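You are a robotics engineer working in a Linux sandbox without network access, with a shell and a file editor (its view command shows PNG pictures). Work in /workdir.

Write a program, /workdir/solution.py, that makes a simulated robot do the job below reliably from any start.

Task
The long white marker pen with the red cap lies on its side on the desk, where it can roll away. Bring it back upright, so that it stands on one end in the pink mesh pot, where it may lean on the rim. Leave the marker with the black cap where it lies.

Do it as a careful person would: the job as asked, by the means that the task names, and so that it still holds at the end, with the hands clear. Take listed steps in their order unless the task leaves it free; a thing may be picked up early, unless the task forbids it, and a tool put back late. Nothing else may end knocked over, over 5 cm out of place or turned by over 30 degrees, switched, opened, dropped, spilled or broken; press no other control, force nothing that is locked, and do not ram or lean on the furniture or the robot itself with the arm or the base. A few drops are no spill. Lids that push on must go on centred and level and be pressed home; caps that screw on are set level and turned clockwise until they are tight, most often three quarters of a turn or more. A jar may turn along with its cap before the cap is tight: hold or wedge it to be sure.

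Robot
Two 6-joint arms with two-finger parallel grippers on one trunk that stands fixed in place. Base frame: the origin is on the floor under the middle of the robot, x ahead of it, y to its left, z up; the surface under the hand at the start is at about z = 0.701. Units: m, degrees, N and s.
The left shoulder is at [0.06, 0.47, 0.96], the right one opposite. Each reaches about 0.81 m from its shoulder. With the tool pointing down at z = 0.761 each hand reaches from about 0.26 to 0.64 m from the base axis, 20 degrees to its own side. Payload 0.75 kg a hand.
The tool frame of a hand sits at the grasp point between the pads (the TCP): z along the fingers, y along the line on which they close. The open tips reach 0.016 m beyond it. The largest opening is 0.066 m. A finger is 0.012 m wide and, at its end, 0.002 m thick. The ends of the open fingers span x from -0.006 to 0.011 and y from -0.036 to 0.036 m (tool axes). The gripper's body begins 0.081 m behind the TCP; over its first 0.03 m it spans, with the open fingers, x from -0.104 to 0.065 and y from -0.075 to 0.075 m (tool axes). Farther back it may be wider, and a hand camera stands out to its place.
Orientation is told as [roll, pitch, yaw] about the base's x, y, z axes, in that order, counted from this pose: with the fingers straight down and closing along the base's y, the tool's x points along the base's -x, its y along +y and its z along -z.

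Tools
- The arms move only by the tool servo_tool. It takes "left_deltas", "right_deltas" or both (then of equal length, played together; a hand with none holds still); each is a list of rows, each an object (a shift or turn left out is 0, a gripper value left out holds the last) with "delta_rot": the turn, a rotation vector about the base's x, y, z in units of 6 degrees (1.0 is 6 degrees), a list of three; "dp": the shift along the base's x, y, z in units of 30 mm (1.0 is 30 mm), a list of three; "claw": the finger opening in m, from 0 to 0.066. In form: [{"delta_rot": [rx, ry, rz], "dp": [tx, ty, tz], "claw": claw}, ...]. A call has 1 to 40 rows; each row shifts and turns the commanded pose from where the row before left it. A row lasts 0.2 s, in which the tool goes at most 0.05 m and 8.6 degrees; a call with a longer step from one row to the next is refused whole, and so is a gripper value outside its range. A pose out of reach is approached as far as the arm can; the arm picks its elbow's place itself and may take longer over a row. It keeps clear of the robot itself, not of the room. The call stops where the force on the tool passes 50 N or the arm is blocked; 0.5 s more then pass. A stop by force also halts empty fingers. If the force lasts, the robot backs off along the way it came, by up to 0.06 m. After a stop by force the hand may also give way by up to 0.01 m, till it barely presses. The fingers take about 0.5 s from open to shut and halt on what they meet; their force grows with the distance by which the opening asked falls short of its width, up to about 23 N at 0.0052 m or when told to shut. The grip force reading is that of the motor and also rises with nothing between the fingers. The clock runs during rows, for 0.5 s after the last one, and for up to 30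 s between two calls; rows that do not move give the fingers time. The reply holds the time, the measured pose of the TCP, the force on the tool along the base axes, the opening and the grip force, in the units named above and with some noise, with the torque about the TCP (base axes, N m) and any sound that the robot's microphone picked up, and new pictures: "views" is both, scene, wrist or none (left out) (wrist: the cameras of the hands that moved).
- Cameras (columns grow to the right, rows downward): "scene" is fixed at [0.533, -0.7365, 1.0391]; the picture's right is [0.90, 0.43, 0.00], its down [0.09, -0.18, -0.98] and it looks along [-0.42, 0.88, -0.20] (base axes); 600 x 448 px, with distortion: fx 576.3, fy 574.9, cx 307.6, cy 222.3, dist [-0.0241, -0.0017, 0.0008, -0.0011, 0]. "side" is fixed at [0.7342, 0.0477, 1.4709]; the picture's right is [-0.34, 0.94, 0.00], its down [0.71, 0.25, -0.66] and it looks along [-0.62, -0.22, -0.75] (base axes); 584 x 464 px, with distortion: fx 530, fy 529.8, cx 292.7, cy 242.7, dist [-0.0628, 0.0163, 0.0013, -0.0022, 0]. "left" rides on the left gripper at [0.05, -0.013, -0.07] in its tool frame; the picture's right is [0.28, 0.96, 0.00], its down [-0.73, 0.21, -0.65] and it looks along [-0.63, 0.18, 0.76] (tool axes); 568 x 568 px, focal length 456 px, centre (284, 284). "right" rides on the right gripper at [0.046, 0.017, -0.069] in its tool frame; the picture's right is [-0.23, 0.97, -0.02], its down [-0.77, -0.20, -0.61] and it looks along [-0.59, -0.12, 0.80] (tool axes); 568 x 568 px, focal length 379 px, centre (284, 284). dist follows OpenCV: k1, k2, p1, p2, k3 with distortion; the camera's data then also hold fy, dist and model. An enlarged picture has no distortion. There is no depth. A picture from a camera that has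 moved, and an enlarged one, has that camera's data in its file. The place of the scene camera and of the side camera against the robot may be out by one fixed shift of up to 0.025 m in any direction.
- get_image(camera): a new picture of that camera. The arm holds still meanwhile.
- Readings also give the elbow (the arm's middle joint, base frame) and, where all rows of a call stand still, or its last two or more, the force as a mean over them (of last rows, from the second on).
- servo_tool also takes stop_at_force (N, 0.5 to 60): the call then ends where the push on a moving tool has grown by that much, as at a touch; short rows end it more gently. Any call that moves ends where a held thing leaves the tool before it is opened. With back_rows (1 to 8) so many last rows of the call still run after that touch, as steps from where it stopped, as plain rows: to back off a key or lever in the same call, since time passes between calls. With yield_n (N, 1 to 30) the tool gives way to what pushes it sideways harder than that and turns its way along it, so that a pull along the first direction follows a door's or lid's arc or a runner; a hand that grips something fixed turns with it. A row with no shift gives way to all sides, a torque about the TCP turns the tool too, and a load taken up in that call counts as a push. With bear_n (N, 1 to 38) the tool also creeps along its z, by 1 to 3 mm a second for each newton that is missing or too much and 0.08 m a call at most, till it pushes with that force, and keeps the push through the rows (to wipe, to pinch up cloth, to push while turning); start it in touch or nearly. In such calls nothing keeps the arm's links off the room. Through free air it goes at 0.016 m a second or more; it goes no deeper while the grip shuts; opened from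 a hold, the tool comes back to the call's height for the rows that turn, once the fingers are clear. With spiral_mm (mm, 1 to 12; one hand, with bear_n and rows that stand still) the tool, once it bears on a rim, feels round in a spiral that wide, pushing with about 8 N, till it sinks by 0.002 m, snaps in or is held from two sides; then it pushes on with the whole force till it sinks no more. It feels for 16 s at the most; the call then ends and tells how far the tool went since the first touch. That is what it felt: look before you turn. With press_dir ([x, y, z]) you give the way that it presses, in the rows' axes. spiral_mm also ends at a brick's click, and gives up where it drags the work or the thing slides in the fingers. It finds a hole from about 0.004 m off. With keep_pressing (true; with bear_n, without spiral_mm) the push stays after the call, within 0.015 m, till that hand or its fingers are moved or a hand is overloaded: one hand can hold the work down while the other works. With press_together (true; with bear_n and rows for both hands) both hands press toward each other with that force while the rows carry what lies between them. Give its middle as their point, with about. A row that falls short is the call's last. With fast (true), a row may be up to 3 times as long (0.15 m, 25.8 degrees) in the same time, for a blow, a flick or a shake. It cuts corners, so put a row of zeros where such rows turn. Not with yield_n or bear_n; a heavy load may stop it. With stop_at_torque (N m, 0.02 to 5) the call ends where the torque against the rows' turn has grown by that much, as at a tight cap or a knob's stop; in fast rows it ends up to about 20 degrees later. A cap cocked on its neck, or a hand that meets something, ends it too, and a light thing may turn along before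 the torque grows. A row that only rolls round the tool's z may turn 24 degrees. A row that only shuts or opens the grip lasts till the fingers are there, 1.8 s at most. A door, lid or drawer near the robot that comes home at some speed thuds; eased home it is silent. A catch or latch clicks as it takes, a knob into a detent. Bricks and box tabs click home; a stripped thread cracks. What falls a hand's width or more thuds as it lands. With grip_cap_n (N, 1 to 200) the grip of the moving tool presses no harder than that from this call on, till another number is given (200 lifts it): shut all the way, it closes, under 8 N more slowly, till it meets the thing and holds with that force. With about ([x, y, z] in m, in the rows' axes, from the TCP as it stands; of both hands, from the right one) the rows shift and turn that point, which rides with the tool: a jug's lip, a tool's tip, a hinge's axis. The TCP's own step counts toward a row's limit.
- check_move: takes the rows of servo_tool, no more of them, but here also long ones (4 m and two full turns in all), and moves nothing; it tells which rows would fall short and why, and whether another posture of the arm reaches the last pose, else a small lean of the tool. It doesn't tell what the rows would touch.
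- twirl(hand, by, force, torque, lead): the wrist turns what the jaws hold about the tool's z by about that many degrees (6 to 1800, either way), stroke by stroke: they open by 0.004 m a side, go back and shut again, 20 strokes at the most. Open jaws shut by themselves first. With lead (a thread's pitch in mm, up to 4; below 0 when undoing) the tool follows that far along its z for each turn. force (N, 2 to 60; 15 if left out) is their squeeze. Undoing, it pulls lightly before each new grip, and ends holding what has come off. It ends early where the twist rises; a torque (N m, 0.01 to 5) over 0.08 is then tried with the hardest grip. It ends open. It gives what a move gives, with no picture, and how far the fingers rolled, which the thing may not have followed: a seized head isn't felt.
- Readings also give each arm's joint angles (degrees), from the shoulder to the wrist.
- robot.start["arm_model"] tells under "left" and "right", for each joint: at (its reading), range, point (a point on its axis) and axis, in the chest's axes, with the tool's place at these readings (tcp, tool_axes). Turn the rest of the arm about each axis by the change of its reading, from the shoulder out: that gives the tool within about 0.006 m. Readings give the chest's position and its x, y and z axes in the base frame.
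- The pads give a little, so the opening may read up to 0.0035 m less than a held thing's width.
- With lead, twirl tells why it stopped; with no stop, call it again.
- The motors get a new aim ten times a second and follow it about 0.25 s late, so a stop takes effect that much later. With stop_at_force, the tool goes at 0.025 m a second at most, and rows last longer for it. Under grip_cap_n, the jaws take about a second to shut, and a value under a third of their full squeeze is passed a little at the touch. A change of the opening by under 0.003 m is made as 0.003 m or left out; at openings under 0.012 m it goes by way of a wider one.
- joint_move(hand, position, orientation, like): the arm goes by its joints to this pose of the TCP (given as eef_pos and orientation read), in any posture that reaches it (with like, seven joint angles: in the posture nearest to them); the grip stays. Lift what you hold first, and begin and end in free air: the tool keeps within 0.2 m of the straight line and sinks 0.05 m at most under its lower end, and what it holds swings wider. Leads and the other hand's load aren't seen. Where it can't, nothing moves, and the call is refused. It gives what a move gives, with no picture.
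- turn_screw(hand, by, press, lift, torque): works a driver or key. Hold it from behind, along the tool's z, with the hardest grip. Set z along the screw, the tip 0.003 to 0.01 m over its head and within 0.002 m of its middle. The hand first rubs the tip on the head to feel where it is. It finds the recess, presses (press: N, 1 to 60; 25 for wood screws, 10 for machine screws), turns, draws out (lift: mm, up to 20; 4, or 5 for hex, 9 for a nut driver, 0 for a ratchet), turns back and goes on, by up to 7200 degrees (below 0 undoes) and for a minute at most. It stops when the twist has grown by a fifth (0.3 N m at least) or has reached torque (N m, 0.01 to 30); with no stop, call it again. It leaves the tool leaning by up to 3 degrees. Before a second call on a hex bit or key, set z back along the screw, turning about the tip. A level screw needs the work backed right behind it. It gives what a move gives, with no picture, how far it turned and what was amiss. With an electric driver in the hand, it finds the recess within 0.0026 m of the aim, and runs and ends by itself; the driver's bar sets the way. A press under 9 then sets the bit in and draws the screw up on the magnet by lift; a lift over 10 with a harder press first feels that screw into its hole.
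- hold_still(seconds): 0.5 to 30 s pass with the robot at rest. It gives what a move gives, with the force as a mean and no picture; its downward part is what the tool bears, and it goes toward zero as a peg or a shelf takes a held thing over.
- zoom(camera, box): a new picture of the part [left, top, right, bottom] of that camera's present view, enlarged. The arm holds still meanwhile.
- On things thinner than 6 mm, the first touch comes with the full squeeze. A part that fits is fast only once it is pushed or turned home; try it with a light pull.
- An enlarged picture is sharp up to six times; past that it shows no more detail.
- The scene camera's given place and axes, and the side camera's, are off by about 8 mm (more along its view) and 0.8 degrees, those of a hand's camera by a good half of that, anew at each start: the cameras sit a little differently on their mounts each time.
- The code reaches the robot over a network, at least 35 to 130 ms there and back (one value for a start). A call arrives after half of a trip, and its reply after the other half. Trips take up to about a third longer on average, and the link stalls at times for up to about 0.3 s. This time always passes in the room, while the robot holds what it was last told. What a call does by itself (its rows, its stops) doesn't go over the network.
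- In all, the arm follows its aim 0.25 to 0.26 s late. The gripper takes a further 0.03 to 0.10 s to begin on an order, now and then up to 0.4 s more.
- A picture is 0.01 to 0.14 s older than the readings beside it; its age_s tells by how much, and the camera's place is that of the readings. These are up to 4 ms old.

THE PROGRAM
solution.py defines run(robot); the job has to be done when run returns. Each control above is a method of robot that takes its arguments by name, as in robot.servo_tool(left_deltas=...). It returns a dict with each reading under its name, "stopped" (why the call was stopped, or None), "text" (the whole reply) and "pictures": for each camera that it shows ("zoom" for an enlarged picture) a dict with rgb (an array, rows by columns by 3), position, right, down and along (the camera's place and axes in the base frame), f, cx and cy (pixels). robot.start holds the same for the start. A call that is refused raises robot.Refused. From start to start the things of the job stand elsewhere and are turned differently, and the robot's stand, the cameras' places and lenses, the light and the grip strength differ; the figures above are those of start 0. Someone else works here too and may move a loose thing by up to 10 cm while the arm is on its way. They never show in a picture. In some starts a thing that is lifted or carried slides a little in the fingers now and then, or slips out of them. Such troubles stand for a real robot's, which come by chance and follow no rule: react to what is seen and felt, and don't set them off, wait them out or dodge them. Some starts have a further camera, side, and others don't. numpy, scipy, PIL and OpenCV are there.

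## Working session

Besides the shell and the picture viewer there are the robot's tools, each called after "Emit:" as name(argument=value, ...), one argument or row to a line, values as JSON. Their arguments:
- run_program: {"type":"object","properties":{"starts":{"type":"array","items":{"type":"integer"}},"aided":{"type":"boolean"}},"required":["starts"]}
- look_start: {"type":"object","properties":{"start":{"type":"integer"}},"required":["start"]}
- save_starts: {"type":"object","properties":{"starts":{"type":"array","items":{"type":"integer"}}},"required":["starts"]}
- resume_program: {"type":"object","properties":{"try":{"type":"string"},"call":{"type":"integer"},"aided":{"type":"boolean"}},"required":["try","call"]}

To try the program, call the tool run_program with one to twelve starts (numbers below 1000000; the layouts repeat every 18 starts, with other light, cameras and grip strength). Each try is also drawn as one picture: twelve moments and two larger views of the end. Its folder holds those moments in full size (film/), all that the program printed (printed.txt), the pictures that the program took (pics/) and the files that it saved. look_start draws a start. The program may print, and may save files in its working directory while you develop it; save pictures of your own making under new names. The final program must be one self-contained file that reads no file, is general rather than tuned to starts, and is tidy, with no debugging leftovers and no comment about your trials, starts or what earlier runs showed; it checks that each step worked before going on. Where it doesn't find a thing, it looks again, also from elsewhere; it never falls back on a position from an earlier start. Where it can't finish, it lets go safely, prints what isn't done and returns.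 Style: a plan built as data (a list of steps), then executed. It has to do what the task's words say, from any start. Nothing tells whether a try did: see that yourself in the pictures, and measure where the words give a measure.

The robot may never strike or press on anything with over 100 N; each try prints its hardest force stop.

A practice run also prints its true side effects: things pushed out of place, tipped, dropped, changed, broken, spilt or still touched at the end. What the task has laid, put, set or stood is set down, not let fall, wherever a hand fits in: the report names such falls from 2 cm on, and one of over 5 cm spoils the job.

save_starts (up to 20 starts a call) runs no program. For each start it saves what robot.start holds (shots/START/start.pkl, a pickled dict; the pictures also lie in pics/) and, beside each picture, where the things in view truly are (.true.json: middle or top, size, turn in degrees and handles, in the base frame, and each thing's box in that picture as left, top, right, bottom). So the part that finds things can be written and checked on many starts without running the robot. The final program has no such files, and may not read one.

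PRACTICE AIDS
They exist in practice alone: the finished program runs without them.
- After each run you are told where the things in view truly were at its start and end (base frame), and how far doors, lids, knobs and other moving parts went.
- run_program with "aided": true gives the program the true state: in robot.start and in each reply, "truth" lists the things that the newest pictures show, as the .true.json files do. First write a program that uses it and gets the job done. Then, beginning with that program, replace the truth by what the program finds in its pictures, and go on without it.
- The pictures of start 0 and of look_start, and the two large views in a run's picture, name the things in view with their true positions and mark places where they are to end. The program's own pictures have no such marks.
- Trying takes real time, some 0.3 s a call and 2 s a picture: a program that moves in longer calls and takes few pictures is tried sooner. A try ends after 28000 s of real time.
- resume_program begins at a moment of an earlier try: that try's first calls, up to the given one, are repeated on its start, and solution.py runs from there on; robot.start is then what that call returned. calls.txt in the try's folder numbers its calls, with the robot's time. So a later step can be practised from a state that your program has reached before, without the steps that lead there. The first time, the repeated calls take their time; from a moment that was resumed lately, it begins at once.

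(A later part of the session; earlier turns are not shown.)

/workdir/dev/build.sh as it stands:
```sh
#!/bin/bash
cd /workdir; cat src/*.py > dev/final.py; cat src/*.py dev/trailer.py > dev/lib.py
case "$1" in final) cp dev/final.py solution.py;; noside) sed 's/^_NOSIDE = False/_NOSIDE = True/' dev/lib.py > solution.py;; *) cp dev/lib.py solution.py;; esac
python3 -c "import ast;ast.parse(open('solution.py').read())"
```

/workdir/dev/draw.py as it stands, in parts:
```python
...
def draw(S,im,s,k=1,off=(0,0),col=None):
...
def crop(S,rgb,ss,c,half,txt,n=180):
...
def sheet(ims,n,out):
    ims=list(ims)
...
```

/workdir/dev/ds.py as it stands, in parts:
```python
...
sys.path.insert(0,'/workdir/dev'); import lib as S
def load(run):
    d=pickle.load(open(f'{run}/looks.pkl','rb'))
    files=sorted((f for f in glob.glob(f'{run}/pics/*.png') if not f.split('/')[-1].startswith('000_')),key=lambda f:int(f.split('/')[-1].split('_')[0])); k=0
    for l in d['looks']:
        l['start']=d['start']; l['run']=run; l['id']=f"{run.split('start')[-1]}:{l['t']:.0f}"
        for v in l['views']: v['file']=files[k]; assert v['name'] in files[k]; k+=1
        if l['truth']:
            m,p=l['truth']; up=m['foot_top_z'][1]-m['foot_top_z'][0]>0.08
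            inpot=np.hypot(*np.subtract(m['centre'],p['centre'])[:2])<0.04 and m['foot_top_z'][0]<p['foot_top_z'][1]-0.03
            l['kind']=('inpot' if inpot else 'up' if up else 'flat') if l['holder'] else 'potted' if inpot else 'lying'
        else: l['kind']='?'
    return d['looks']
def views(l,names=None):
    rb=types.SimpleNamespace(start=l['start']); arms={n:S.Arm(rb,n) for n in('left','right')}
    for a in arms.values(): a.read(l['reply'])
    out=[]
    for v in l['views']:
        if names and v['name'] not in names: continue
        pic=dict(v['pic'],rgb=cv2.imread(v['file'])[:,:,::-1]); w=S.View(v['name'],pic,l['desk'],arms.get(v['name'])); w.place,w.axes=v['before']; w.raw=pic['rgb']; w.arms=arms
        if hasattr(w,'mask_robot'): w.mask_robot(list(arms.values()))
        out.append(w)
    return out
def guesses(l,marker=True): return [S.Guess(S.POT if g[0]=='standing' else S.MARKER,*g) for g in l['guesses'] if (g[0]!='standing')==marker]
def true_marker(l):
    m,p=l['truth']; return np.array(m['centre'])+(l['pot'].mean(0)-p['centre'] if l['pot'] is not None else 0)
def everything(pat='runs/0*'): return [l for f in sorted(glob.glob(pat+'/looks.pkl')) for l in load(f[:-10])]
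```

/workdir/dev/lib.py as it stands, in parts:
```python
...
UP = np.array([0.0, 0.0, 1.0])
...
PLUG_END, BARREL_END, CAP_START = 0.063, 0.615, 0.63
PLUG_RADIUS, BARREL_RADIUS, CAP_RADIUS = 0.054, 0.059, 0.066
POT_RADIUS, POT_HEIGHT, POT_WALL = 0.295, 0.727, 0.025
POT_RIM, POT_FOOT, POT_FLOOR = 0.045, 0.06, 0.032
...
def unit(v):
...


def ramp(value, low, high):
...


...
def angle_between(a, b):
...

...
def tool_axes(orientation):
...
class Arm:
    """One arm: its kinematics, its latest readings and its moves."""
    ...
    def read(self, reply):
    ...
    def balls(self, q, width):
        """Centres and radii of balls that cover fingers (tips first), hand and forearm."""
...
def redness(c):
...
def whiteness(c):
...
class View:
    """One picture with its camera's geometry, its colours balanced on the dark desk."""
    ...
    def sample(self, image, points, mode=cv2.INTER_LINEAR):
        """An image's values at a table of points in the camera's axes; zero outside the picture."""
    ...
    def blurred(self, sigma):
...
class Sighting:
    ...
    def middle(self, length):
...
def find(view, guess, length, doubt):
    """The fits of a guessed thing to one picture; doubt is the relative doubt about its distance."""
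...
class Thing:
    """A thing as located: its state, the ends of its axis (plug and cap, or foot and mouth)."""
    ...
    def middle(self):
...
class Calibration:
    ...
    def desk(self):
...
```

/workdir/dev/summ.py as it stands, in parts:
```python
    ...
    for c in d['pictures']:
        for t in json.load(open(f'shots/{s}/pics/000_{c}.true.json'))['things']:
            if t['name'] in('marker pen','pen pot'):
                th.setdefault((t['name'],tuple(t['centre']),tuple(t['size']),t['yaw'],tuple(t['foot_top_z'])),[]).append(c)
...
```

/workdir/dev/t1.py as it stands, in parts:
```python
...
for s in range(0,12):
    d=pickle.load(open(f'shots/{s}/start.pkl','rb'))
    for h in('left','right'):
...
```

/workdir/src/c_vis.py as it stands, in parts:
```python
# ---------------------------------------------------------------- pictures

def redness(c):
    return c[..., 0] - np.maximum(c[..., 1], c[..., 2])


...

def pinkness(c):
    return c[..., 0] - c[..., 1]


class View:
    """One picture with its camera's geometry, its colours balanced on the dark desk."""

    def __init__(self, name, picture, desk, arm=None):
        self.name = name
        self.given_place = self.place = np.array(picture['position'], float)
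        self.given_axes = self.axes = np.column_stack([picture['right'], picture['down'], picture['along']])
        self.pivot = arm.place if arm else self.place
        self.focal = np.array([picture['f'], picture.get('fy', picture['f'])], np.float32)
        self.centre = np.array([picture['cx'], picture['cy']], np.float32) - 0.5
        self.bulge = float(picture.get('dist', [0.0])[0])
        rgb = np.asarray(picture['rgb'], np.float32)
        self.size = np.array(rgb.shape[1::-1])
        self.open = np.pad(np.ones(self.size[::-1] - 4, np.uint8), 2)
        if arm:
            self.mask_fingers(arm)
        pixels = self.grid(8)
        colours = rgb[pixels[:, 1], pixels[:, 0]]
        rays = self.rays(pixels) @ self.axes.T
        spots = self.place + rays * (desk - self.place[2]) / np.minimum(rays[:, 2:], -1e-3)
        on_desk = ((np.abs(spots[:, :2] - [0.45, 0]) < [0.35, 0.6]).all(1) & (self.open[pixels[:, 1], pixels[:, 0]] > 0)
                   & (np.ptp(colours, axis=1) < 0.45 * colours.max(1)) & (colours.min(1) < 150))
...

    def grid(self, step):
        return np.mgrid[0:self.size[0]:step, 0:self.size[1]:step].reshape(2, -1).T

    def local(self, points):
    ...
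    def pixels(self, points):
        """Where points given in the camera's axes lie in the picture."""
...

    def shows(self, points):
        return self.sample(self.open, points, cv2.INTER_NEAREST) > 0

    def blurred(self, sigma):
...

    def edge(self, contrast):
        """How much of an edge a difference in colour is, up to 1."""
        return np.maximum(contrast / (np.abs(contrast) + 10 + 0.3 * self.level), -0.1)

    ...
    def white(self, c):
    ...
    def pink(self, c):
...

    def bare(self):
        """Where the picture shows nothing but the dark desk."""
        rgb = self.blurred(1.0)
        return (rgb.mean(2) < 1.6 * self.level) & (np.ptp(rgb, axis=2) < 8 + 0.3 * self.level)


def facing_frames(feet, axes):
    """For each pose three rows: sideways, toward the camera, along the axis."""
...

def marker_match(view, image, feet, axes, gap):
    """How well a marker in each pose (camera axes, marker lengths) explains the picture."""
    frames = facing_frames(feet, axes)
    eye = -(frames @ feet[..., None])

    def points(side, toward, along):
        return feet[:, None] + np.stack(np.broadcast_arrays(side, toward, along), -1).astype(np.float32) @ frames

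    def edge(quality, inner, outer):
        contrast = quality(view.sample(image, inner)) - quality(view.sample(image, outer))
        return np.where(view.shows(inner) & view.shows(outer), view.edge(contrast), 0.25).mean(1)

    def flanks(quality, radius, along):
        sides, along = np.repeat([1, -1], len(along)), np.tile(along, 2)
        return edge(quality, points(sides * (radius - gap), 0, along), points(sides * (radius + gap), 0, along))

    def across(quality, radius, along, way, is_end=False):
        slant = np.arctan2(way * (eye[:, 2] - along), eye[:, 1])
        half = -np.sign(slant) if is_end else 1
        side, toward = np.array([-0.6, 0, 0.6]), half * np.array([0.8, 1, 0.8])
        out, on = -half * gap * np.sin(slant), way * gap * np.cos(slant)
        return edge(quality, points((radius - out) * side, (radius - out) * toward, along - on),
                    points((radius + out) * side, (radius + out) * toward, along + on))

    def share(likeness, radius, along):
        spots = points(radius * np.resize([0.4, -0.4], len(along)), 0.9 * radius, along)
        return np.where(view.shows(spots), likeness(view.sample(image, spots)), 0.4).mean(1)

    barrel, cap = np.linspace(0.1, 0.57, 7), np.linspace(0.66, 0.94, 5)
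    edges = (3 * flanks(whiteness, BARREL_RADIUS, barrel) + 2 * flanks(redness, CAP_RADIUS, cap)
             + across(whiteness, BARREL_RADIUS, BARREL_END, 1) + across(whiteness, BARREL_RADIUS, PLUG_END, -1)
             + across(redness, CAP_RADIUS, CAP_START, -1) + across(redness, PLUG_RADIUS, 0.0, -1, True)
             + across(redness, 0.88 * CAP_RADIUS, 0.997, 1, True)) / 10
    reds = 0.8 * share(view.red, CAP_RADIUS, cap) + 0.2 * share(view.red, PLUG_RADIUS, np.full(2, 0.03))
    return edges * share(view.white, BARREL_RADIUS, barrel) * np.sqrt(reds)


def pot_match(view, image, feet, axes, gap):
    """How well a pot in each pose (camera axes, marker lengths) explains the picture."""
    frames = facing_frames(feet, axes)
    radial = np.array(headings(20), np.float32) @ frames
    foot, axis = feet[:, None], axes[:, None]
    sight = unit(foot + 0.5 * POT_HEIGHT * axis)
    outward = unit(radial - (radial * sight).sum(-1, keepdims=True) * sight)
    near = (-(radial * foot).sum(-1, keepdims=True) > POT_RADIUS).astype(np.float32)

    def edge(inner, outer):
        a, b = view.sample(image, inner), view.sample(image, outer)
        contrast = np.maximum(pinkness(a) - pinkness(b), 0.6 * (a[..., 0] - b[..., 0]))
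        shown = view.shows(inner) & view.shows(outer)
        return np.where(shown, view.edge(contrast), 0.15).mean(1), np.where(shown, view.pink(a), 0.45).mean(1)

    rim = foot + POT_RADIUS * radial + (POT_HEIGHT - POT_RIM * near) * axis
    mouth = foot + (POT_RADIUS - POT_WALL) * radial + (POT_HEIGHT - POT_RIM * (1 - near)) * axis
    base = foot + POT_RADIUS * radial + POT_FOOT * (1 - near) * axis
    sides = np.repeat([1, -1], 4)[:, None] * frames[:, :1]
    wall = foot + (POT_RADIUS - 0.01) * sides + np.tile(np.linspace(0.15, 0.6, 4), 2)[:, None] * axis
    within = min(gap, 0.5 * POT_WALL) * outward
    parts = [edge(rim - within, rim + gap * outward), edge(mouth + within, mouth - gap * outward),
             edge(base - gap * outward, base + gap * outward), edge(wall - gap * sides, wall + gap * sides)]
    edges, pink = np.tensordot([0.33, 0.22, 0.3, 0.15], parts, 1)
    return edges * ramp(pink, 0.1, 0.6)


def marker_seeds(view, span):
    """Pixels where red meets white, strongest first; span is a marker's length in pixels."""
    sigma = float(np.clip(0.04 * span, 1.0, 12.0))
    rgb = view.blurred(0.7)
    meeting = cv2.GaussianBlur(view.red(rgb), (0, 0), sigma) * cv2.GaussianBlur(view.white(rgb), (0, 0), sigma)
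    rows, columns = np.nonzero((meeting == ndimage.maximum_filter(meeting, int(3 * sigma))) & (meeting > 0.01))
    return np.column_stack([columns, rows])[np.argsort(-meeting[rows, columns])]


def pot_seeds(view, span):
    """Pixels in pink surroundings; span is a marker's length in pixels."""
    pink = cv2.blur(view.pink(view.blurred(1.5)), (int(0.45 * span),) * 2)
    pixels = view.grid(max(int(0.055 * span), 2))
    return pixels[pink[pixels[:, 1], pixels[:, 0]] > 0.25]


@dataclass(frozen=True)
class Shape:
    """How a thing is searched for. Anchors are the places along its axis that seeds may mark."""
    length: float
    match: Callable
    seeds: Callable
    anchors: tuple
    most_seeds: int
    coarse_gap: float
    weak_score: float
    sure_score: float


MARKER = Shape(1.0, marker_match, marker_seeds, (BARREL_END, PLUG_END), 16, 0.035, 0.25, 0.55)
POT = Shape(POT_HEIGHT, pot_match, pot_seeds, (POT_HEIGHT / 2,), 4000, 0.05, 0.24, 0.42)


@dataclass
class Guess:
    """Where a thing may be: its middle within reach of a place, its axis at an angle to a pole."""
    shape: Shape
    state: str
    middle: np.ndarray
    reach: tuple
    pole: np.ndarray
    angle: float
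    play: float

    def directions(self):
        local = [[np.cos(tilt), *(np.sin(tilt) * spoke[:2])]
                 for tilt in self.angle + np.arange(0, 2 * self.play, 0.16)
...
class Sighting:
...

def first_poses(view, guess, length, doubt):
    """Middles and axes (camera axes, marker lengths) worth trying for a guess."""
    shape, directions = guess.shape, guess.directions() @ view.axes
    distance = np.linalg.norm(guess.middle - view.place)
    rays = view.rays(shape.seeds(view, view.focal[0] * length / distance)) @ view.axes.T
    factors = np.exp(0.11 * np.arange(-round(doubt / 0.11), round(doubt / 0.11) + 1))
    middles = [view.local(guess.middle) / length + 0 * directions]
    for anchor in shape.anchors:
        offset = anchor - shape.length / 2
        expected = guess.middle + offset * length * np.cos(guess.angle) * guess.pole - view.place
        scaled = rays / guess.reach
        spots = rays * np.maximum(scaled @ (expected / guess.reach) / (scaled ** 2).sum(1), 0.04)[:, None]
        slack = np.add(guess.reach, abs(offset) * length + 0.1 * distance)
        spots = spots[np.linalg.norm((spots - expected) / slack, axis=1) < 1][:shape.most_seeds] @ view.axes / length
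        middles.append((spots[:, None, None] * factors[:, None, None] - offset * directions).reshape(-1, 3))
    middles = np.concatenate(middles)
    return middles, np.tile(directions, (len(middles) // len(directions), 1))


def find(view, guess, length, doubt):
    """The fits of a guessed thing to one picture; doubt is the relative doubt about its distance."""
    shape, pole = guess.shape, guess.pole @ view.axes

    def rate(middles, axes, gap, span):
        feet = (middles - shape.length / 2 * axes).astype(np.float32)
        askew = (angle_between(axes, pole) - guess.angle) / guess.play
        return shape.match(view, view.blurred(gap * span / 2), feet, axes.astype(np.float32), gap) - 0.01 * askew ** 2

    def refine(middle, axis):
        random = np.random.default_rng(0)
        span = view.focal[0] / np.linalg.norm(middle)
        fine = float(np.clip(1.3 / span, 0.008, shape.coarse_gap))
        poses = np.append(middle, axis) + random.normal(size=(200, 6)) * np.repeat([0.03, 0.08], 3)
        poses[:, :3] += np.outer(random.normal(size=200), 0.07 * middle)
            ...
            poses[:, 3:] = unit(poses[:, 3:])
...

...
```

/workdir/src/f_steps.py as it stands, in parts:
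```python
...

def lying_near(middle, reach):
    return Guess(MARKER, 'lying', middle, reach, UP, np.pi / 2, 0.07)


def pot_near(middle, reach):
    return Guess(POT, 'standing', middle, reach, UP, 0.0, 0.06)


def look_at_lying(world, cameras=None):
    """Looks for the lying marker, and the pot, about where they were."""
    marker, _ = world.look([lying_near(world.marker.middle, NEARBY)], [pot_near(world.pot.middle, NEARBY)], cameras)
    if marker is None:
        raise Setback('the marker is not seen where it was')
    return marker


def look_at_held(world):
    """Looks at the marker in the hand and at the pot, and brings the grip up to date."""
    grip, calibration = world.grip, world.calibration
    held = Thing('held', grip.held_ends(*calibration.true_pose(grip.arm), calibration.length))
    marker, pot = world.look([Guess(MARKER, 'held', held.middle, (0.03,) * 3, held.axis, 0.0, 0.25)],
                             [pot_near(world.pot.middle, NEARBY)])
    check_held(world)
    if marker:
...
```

View /tmp/a.png

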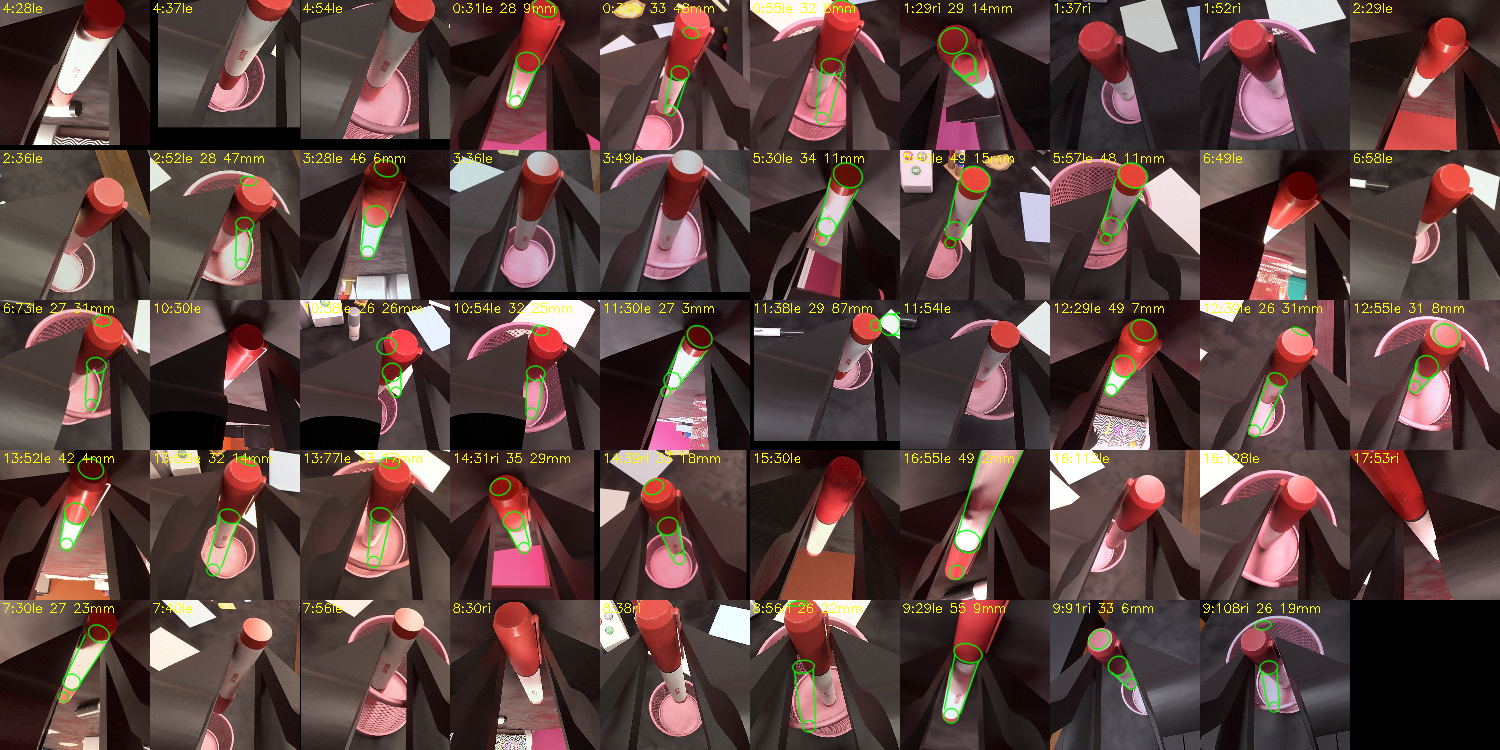

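View /tmp/b.png

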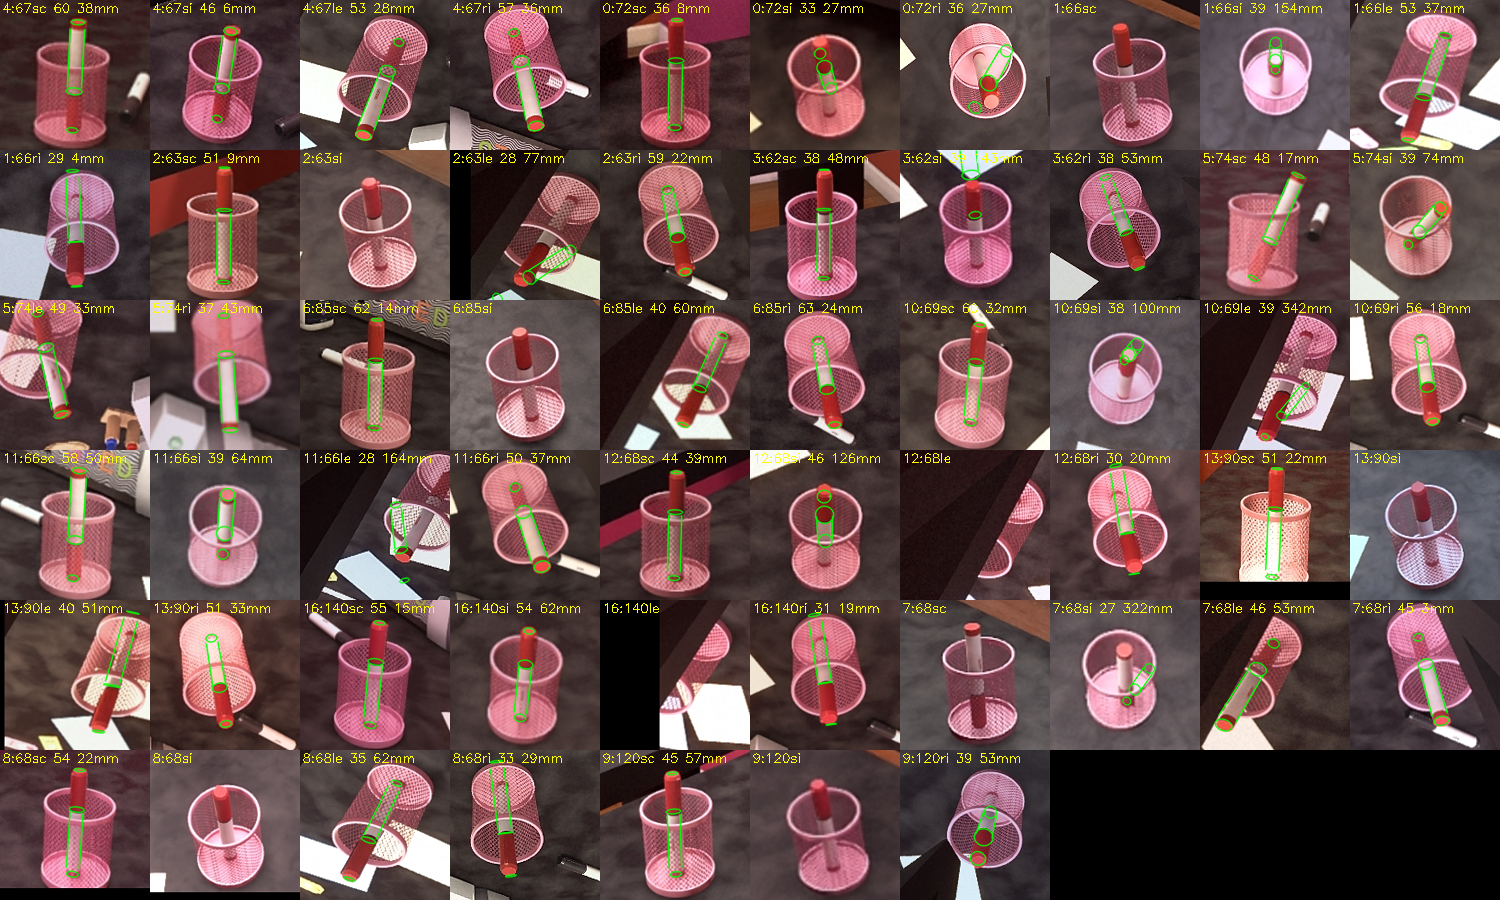

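```bash
cd /workdir && cat > /tmp/c.py <<'EOF'
import sys; sys.path.insert(0,'dev')
from ds import *
import matplotlib; matplotlib.use('Agg')
EOF
python3 /tmp/c.py 2>&1 | tail -1
cat > /tmp/c.py <<'EOF'
import sys; sys.path.insert(0,'dev')
from ds import *
S.View.white=lambda s,c: S.ramp(S.whiteness(c),0.6*s.level,1.2*s.level)*S.ramp(S.whiteness(c)/(c[...,0]+1),0.45,0.62)
seen=set(); R={}
for l in everything():
    if (l['run'],l['kind']) in seen or l['kind'] not in('lying','up','potted'): continue
    seen.add((l['run'],l['kind']))
    for v in views(l,[n for n in('scene','side','left','right') if n!=l['holder']]):
        ss=sorted((s for g in guesses(l) if (g.state=='potted')==(l['kind']=='potted') for s in S.find(v,g,l['length'],l['doubt']) if np.linalg.norm(s.middle(l['length'])-true_marker(l))<0.06),key=lambda s:-s.score)[:1]
        for s in ss:
            f=lambda a:np.median(v.sample(v.blurred(0.8),(s.ends[0]+np.outer(a,s.ends[1]-s.ends[0]))[None])[0],0)
            b,c=f(np.linspace(.15,.5,9)),f(np.linspace(.72,.9,5))
            R.setdefault(l['kind'],[]).append([S.whiteness(b)/v.level,S.whiteness(b)/b[0],S.whiteness(b)/c[0],b[0]/c[0],S.redness(c)/(c[0]+25),S.whiteness(b)/S.whiteness(c),S.whiteness(b)/b[0]-S.whiteness(c)/c[0],v.level])
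np.set_printoptions(precision=2,suppress=True)
print('w/level w/Rb w/Rcap Rb/Rcap red wb/wc dneutral level')
for k,x in R.items(): print(k,len(x)); print(np.percentile(x,[0,5,20,50,90],axis=0))
EOF
python3 /tmp/c.py
python3 - <<'EOF'
import sys; sys.path.insert(0,'/workdir/dev')
import os; os.chdir('/workdir')
from ds import *
ims=[]
for run,t,n in [('runs/008_start3',18.6,'left'),('runs/009_start8',19,'right'),('runs/009_start16',46,'left')]:
    l=min(load(run),key=lambda l:abs(l['t']-t)); ims.append(cv2.resize(cv2.imread([v for v in l['views'] if v['name']==n][0]['file']),(500,500)))
cv2.imwrite('/tmp/a.png',np.hstack(ims))
EOF
```

```text
ModuleNotFoundError: No module named 'matplotlib'
w/level w/Rb w/Rcap Rb/Rcap red wb/wc dneutral level
up 38
[[ 1.12  0.71  1.08  1.15 -0.    2.46 -0.01 48.33]
 [ 1.37  0.81  1.1   1.2   0.15  3.11  0.24 49.23]
 [ 1.78  0.88  1.2   1.27  0.4   4.12  0.46 54.  ]
 [ 2.74  1.03  1.38  1.36  0.54  4.61  0.68 64.5 ]
 [ 3.71  1.08  2.58  3.11  0.6   6.2   0.83 83.13]]
potted 45
[[ 1.37  0.6   0.6   1.    0.04  1.   -0.01 49.67]
 [ 1.52  0.74  0.84  1.06  0.3   1.8   0.27 53.8 ]
 [ 1.8   0.81  1.    1.15  0.41  2.71  0.47 57.  ]
 [ 2.38  0.88  1.13  1.23  0.55  3.4   0.53 64.33]
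 [ 3.13  1.02  1.32  1.41  0.61  4.95  0.68 76.  ]]
lying 38
[[ 2.43  1.05  1.05  0.95  0.03  1.35  0.15 50.67]
 [ 2.76  1.07  1.09  0.98  0.11  1.67  0.41 52.93]
 [ 3.42  1.12  1.17  1.    0.28  1.78  0.5  59.07]
 [ 3.96  1.17  1.27  1.05  0.47  2.86  0.69 66.67]
 [ 4.48  1.28  1.53  1.28  0.57  5.07  0.9  82.23]]
```

View /tmp/a.png

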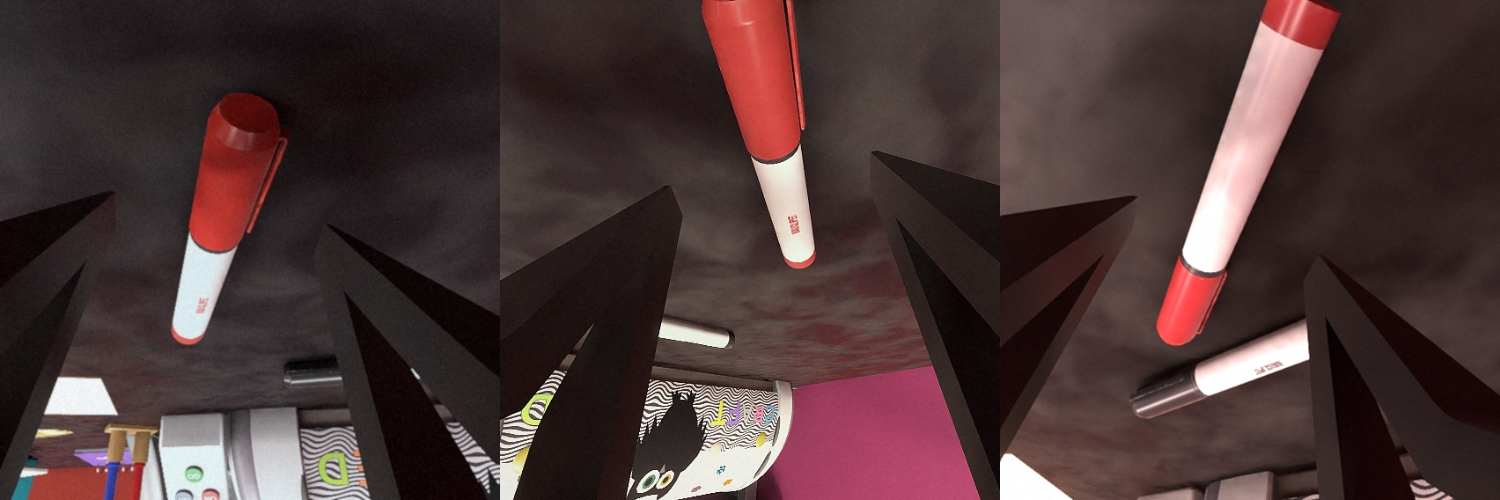

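```bash
cd /workdir && cp -r src dev/src_v1 && python3 - <<'EOF'
import re
s=open('src/c_vis.py').read()
def sub(a,b):
    global s
    assert s.count(a)==1,(a,s.count(a)); s=s.replace(a,b)
def between(a,b,new):
    global s
    i=s.index(a); j=s.index(b,i); s=s[:i]+new+s[j:]
sub('''def pinkness(c):
    return c[..., 0] - c[..., 1]
''','''def pinkness(c):
    return c[..., 0] - c[..., 1]


def paleness(c):
    return 2 * whiteness(c) - c[..., 0]


def is_red(c):
    return ramp(redness(c) / (c[..., 0] + 25), 0.2, 0.42)


def is_white(c, light):
    """How white a colour is, where light is the brightness of the red parts next to it."""
    return ramp(whiteness(c) / light, 0.5, 0.85) * ramp(whiteness(c) / (c[..., 0] + 1), 0.5, 0.72)


def is_pink(c):
    bluish = (c[..., 2] - c[..., 1]) / (np.abs(pinkness(c)) + 10)
    return ramp(pinkness(c) / (c[..., 0] + 25), 0.04, 0.14) * ramp(bluish, -0.5, -0.2)


def is_edge(contrast, usual):
    return np.maximum(contrast / (np.abs(contrast) + usual), -0.1)
''')
between('    def edge(self, contrast):','    def bare(self):','')
sub('''    def grid(self, step):''','''    def mask_robot(self, arms):
        """Leaves out the dark pixels where an arm may be, which would pass for the desk."""
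        covered = np.zeros_like(self.open)
        for arm in arms:
            if arm.name != self.name:
                for centre, radius in zip(*arm.balls(arm.posture, arm.width)):
                    point = self.local(centre)
                    if point[2] > 0.05:
                        size = int((radius + 0.01) * self.focal[0] / point[2])
                        cv2.circle(covered, self.pixels(point).astype(int).tolist(), size, 1, -1)
        self.open[(covered > 0) & self.bare()] = 0

    def grid(self, step):''')
between('def marker_match(','def pot_match(','''def marker_match(view, image, feet, axes, gap):
    """How well a marker in each pose (camera axes, marker lengths) explains the picture."""
    frames = facing_frames(feet, axes)
    eye = -(frames @ feet[..., None])

    def points(side, toward, along):
        return feet[:, None] + np.stack(np.broadcast_arrays(side, toward, along), -1).astype(np.float32) @ frames

    def skin(radius, along):
        spots = points(radius * np.resize([0.4, -0.4], len(along)), 0.9 * radius, along)
        return view.sample(image, spots), view.shows(spots)

    def edge(sign, inner, outer):
        a, b = view.sample(image, inner), view.sample(image, outer)
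        quality = whiteness if sign == WHITE else redness
        contrast = np.maximum(quality(a) - quality(b), 0.7 * sign * (paleness(a) - paleness(b)))
        return np.where(view.shows(inner) & b.any(-1), is_edge(contrast, 8 + 0.12 * light), 0.25).mean(1)

    def flanks(sign, radius, along):
        sides, along = np.repeat([1, -1], len(along)), np.tile(along, 2)
        return edge(sign, points(sides * (radius - gap), 0, along), points(sides * (radius + gap), 0, along))

    def across(sign, radius, along, way, is_end=False):
        slant = np.arctan2(way * (eye[:, 2] - along), eye[:, 1])
        half = -np.sign(slant) if is_end else 1
        side, toward = np.array([-0.6, 0, 0.6]), half * np.array([0.8, 1, 0.8])
        out, on = -half * gap * np.sin(slant), way * gap * np.cos(slant)
        return edge(sign, points((radius - out) * side, (radius - out) * toward, along - on),
                    points((radius + out) * side, (radius + out) * toward, along + on))

    barrel, cap = np.linspace(0.1, 0.57, 7), np.linspace(0.66, 0.94, 5)
    colours, shown = skin(BARREL_RADIUS, np.append(cap, 0.03))
    red = is_red(colours) * shown
    light = (((red * colours[..., 0]).sum(1) + 0.6 * view.level) / (red.sum(1) + 0.2))[:, None]
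    reds = np.where(shown, red, 0.3).mean(1)
    colours, shown = skin(BARREL_RADIUS, barrel)
    whites = np.where(shown, is_white(colours, light), 0.4).mean(1)
    edges = (3 * flanks(WHITE, BARREL_RADIUS, barrel) + 2 * flanks(RED, CAP_RADIUS, cap)
             + across(WHITE, BARREL_RADIUS, BARREL_END, 1) + across(WHITE, BARREL_RADIUS, PLUG_END, -1)
             + across(RED, CAP_RADIUS, CAP_START, -1) + across(RED, PLUG_RADIUS, 0.0, -1, True)
             + across(RED, 0.88 * CAP_RADIUS, 0.997, 1, True)) / 10
    return edges * whites * np.sqrt(reds)


''')
sub("np.where(shown, view.edge(contrast), 0.15).mean(1), np.where(shown, view.pink(a), 0.45).mean(1)","(np.where(shown, is_edge(contrast, 10 + 0.3 * view.level), 0.15).mean(1),\n                np.where(shown, is_pink(a), 0.45).mean(1))")
sub("view.pink(view.blurred(1.5))","is_pink(view.blurred(1.5))")
sub('''    meeting = cv2.GaussianBlur(view.red(rgb), (0, 0), sigma) * cv2.GaussianBlur(view.white(rgb), (0, 0), sigma)
''','''    red, lit = (cv2.GaussianBlur(is_red(rgb) * weight, (0, 0), sigma) for weight in (1, rgb[..., 0]))
    meeting = red * cv2.GaussianBlur(is_white(rgb, (lit + 0.03 * view.level) / (red + 0.01)), (0, 0), sigma)
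''')
between('@dataclass\nclass Guess:','@dataclass\nclass Sighting:','''@dataclass
class Guess:
    """Where a thing may be.

    The point at anchor along its axis is near place, with the covariance spread. Its axis differs from
    the given one by so little that stiffness times the difference is about 1 at most.
    """
    shape: Shape
    state: str
    anchor: float
    place: np.ndarray
    spread: np.ndarray
    axis: np.ndarray
    stiffness: np.ndarray

    def askew(self, axes):
        return (((axes - self.axis) @ self.stiffness) ** 2).sum(1)

    def directions(self):
        heights, angles = np.linspace(-1, 1, 1200), 2.39996 * np.arange(1200)
        radii = np.sqrt(1 - heights ** 2)
        sphere = np.column_stack([radii * np.cos(angles), radii * np.sin(angles), heights])
        return sphere[self.askew(sphere) < 1.3]

    def weights(self, view):
        """The inverse of the spread, allowing for the camera's own error."""
        return np.linalg.inv(self.spread + (0.04 * np.linalg.norm(self.place - view.place)) ** 2 * np.eye(3))


''')
between('def first_poses(','    def refine(','''def first_poses(view, guess, length, doubt):
    """Middles and axes (camera axes, marker lengths) worth trying for a guess."""
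    shape, directions, weights = guess.shape, guess.directions() @ view.axes, guess.weights(view)
    distance = np.linalg.norm(guess.place - view.place)
    spots = np.random.default_rng(0).multivariate_normal(guess.place, np.linalg.inv(weights), 2000 // len(directions))
    middles = [view.local(spots)[:, None] / length - (guess.anchor - shape.length / 2) * directions]
    rays = view.rays(shape.seeds(view, view.focal[0] * length / distance)) @ view.axes.T
    factors = np.exp(0.11 * np.arange(-round(doubt / 0.11), round(doubt / 0.11) + 1))
    for anchor in shape.anchors:
        offset = (anchor - guess.anchor) * length
        expected = guess.place + offset * guess.axis - view.place
        spots = rays * np.maximum(rays @ weights @ expected / (rays @ weights * rays).sum(1), 0.04)[:, None]
        slack = np.linalg.inv(guess.spread + (abs(offset) + 0.1 * distance) ** 2 * np.eye(3))
        spots = spots[((spots - expected) @ slack * (spots - expected)).sum(1) < 2][:shape.most_seeds]
        middles.append((spots @ view.axes / length)[:, None, None] * factors[:, None, None]
                       - (anchor - shape.length / 2) * directions)
    middles = np.concatenate([part.reshape(-1, 3) for part in middles])
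    return middles, np.tile(directions, (len(middles) // len(directions), 1))


def find(view, guess, length, doubt):
    """The fits of a guessed thing to one picture; doubt is the relative doubt about its distance."""
    shape, weights = guess.shape, guess.weights(view)

    def rate(middles, axes, gap, span):
        feet = (middles - shape.length / 2 * axes).astype(np.float32)
        off = (feet + guess.anchor * axes) @ view.axes.T * length + view.place - guess.place
        unlikely = guess.askew(axes @ view.axes.T) + (off @ weights * off).sum(1)
        return shape.match(view, view.blurred(gap * span / 2), feet, axes.astype(np.float32), gap) - 0.007 * unlikely

''')
sub("1.3 / span, 0.008,","1.3 / span, 0.011,")
sub("def redness(c):","WHITE, RED = 1, -1\n\n\ndef redness(c):")
sub('''    def shows(self, points):
        return self.sample(self.open, points, cv2.INTER_NEAREST) > 0
''','''    def shows(self, points):
        return self.sample(self.open, points, cv2.INTER_NEAREST) > 0
''')
open('src/c_vis.py','w').write(s)

s=open('src/f_steps.py').read()
between('def lying_near','def look_at_lying','''def lying_near(middle, reach):
    return Guess(MARKER, 'lying', 0.5, middle, np.diag(reach) ** 2, np.zeros(3), np.diag(UP) / 0.05)


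def pot_near(middle, reach):
    return Guess(POT, 'standing', POT_HEIGHT / 2, middle, np.diag(reach) ** 2, UP, np.eye(3) / 0.045)


def held_near(ends, pads, closing):
    """A marker that may have slid along itself, or pivoted, between the pads."""
    line = ends[1] - ends[0]
    anchor, axis = (pads - ends[0]) @ line / (line @ line), unit(line)
    return Guess(MARKER, 'held', anchor, ends[0] + anchor * line, 0.003 ** 2 * np.eye(3) + 0.008 ** 2 * np.outer(axis, axis),
                 axis, np.eye(3) / 0.6 + np.outer(closing, closing) / 0.05)


def potted_in(pot, length):
    """A marker that stands on the pot's floor, on either end."""
    floor, spread = pot.ends[0] + POT_FLOOR * length * UP, np.diag([0.015, 0.015, 0.003]) ** 2
    return [Guess(MARKER, 'potted', anchor, floor, spread, axis, np.eye(3) / 0.45) for anchor, axis in ((0, UP), (1, -UP))]


''')
open('src/f_steps.py','w').write(s)

s=open('dev/ds.py').read()
between('def guesses(','def true_marker','''def guesses(l,marker=True):
    out=[]
    for g in l['guesses']:
        if (g[0]!='standing')!=marker: continue
        if np.ndim(g[1])==0: out.append(S.Guess(S.MARKER if marker else S.POT,*g))
        elif g[0]=='lying': out.append(S.lying_near(g[1],g[2]))
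        elif g[0]=='standing': out.append(S.pot_near(g[1],g[2]))
        elif g[0]=='potted': out+=S.potted_in(S.Thing('',l['pot']),l['length'])[::int(g[3][2])][:1]
        else:
            h=l['holder']; A=S.tool_axes(l['reply'][h+'_orientation']); v=[v for v in l['views'] if v['name']==h][0]
            A=v['before'][1]@np.column_stack([v['pic'][k] for k in('right','down','along')]).T@A
            out.append(S.held_near(g[1]+np.outer([-.5,.5],g[3])*l['length'],l['reply'][h+'_eef_pos']+0.008*A[:,2],A[:,1]))
    return out
''')
sub("w.place,w.axes=v['before'];","w.place,w.axes=v['after' if l['kind']=='potted' else 'before'];")
sub("        out.append(w)","        if NOMASK and v['name']==l['holder']: w.open[2:-2,2:-2]=1\n        out.append(w)")
sub("def load(","NOMASK=True\ndef load(")
open('dev/ds.py','w').write(s)
EOF
dev/build.sh; time python3 dev/t3.py flat,up,inpot own /tmp/a.png;  python3 dev/t3.py potted all /tmp/b.png
```

```text
[0, 0, 25, 28, 29, 30, 36, 38, 39, 40, 42, 43, 43, 44, 44, 44, 44, 45, 45, 46, 46, 46, 48, 49, 50, 50, 51, 52, 52, 52, 53, 53, 53, 54, 54, 55, 55, 56, 60, 60, 61, 61, 62, 63, 68, 68, 69, 70, 72]
[0, 0, 0, 34, 36, 37, 40, 42, 44, 45, 45, 47, 48, 49, 50, 50, 50, 50, 50, 51, 52, 52, 53, 53, 53, 54, 56, 57, 58, 58, 59, 59, 59, 60, 60, 61, 61, 61, 61, 61, 62, 62, 62, 63, 64, 64, 64, 65, 65, 65, 66, 66, 67, 67, 69, 69, 69]
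real	0m7.466s
user	0m7.543s
sys	0m0.120s
```

View /tmp/a.png

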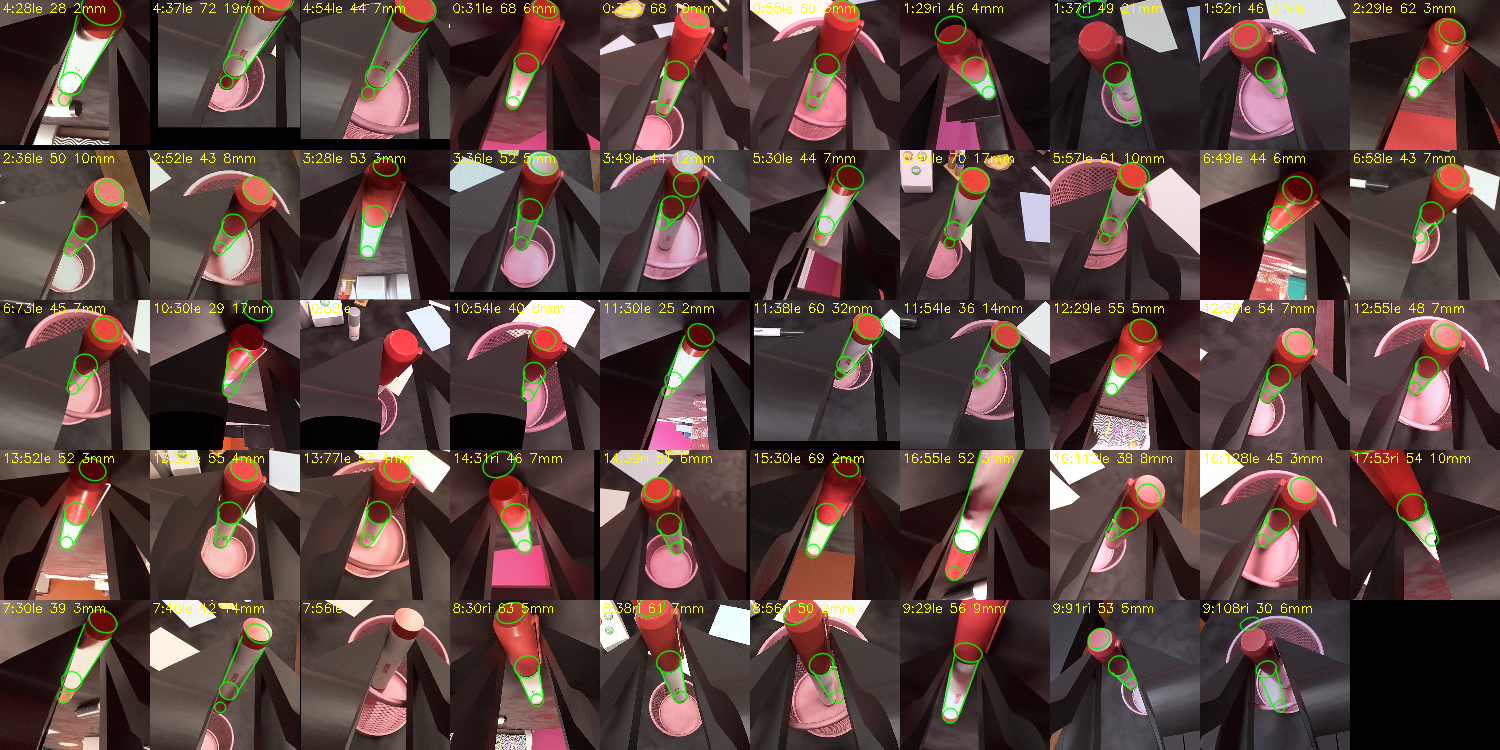

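View /tmp/b.png

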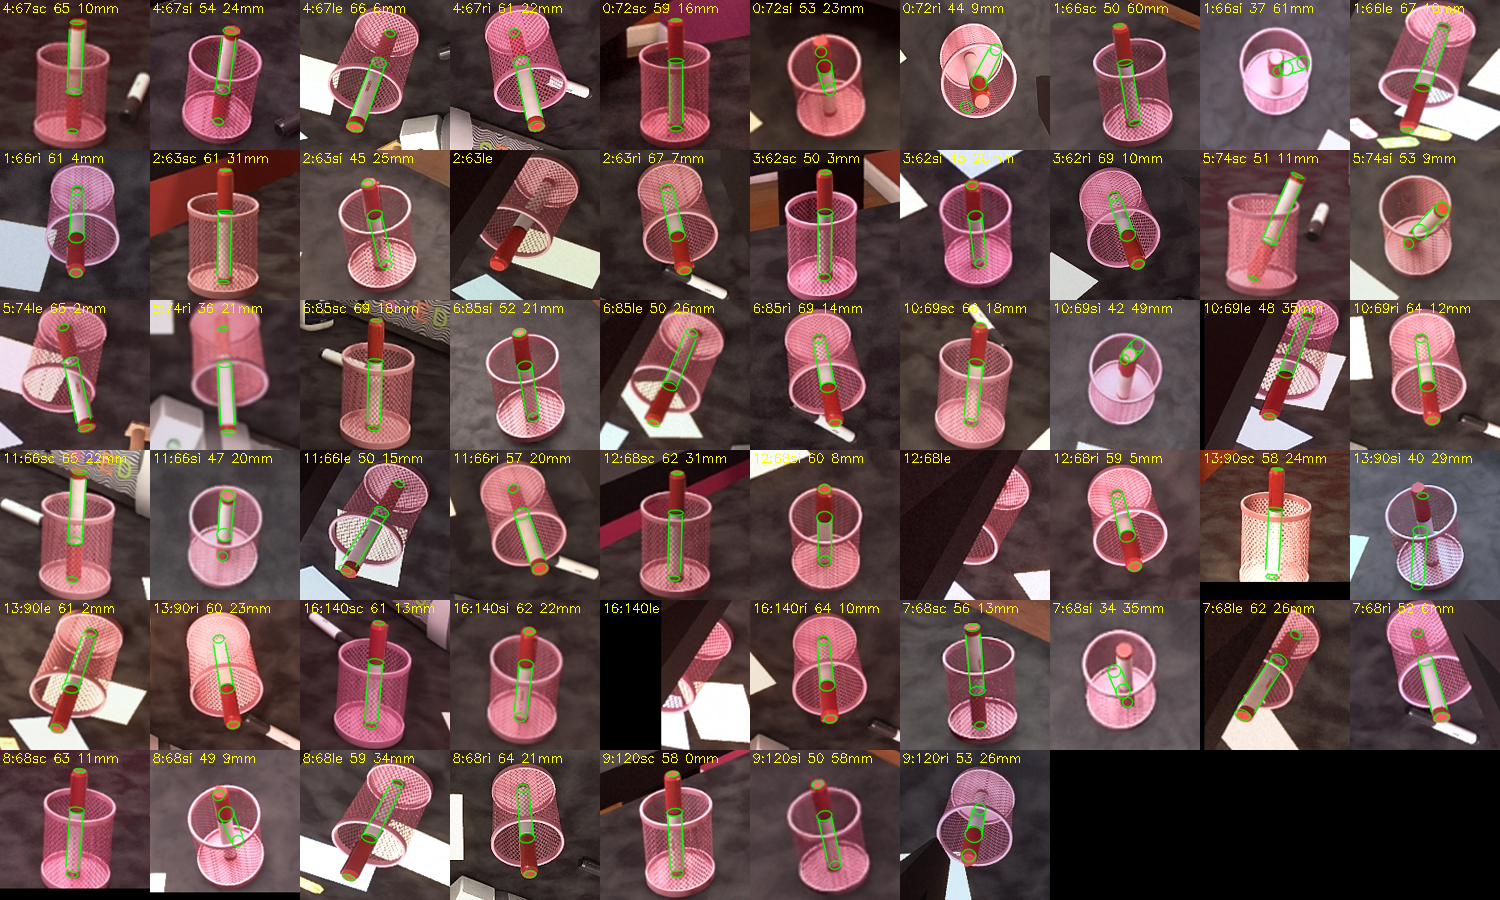

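```bash
cd /workdir && cat > dev/ed.py <<'EOF'
class Ed:
    def __init__(s,f): s.f=f; s.s=open(f).read()
    def __enter__(s): return s
    def __exit__(s,e,*a):
        if e is None: open(s.f,'w').write(s.s)
    def sub(s,a,b):
        assert s.s.count(a)==1,(a,s.s.count(a)); s.s=s.s.replace(a,b)
    def between(s,a,b,new):
        assert s.s.count(a)==1,(a,s.s.count(a)); i=s.s.index(a); j=s.s.index(b,i) if b else len(s.s); s.s=s.s[:i]+new+s.s[j:]
EOF
PYTHONPATH=dev python3 - <<'EOF'
from ed import Ed
with Ed('src/c_vis.py') as e:
    e.between('    def skin(','    def edge(sign','''    def skin(along, toward):
        spots = points(BARREL_RADIUS * np.resize([0.4, -0.4], len(along)), BARREL_RADIUS * toward, along)
        return view.sample(image, spots), view.shows(spots)

''')
    e.sub("    colours, shown = skin(BARREL_RADIUS, np.append(cap, 0.03))\n","""    end_on = np.array([0, 0, 0, 0, 0, 1, -1]) * (eye[:, 2] - 0.5) > eye[:, 1]
    colours, shown = skin(np.append(cap, [0.975, 0.025]), np.where(end_on, -0.4, 0.8))
""")
    e.sub("skin(BARREL_RADIUS, barrel)","skin(barrel, 0.9)")
EOF
dev/build.sh; cat > dev/t2.py <<'EOF'
import sys,json; sys.path.insert(0,'dev')
from ds import *; import draw
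T=[];F=[];P=[];FP=[];E=[];ims=[];rb=[];sup=[]
for s in range(*map(int,sys.argv[1:3])):
    d=pickle.load(open(f'shots/{s}/start.pkl','rb')); arms=[S.Arm(types.SimpleNamespace(start=d),n) for n in('left','right')]
    for c in('scene','side'):
        th=json.load(open(f'shots/{s}/pics/000_{c}.true.json'))['things']; v=S.View(c,d['pictures'][c],0.75); v.mask_robot(arms)
        ms=[t for t in th if t['name']=='marker pen']; ps=[t for t in th if t['name']=='pen pot']
        if not ps or not ms: continue
        L=ps[0]['size'][2]/S.POT_HEIGHT
        for g,t,A,B in((S.lying_near(np.array([.43,0,.76]),(.2,.35,.05)),ms[0],T,F),(S.pot_near(np.array([.43,0,.8]),(.2,.35,.05)),ps[0],P,FP)):
            ss=S.find(v,g,0.135,0.34); tc=v.local(np.array(t['centre']))
            ok=[x for x in ss if S.angle_between(S.unit(x.ends.mean(0)),S.unit(tc))<0.05]; bad=[x for x in ss if all(x is not y for y in ok)]
            A.append(max([x.score for x in ok],default=0)); B.append(max([x.score for x in bad],default=0))
            if ok: rb.append((A is T,np.linalg.norm(max(ok,key=lambda x:x.score).ends.mean(0))*L/np.linalg.norm(tc)))
            if A[-1]<(0.45 if A is T else 0.3): ims.append(draw.crop(S,d['pictures'][c]['rgb'],ok,v.pixels(tc),70,f'{s}{c} low {A[-1]:.2f}',130))
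            if B[-1]>(0.42 if A is T else 0.33): x=max(bad,key=lambda x:x.score); ims.append(draw.crop(S,d['pictures'][c]['rgb'],[x],v.pixels(x.ends.mean(0)),70,f'{s}{c} F {B[-1]:.2f}',130))
        if ok:
            x=max(ok,key=lambda x:x.score); pot=S.Thing('',v.place+x.ends@v.axes.T*L)
            ss=[y for g in S.potted_in(pot,L) for y in S.find(v,g,L,0.2)]; E.append(max([y.score for y in ss],default=0))
            if E[-1]>0.4: x=max(ss,key=lambda x:x.score); ims.append(draw.crop(S,d['pictures'][c]['rgb'],[x],v.pixels(x.ends.mean(0)),70,f'{s}{c} E {E[-1]:.2f}',130))
np.set_printoptions(precision=2,suppress=True)
for n,x in zip('marker falseM pot falseP emptypot'.split(),(T,F,P,FP,E)): print(n,len(x),np.percentile(x,[0,5,10,25,50,75,90,95,100]))
rb=np.array(rb); print('range',[(rb[rb[:,0]==k,1].mean().round(3),rb[rb[:,0]==k,1].std().round(3)) for k in(1,0)],len(ims))
if ims: draw.sheet(ims[:55],11,'/tmp/a.png')
EOF
time python3 dev/t2.py 0 80
```

```text
marker 160 [0.46 0.62 0.65 0.68 0.71 0.73 0.75 0.75 0.76]
falseM 160 [0.   0.   0.   0.   0.   0.   0.   0.36 0.55]
pot 160 [0.   0.41 0.43 0.47 0.5  0.52 0.54 0.55 0.59]
falseP 160 [0.   0.   0.   0.   0.   0.   0.   0.   0.35]
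emptypot 159 [0.   0.   0.   0.   0.   0.34 0.46 0.48 0.65]
range [(np.float64(0.991), np.float64(0.03)), (np.float64(1.004), np.float64(0.019))] 30
real	1m40.019s
user	1m39.659s
sys	0m0.389s
```

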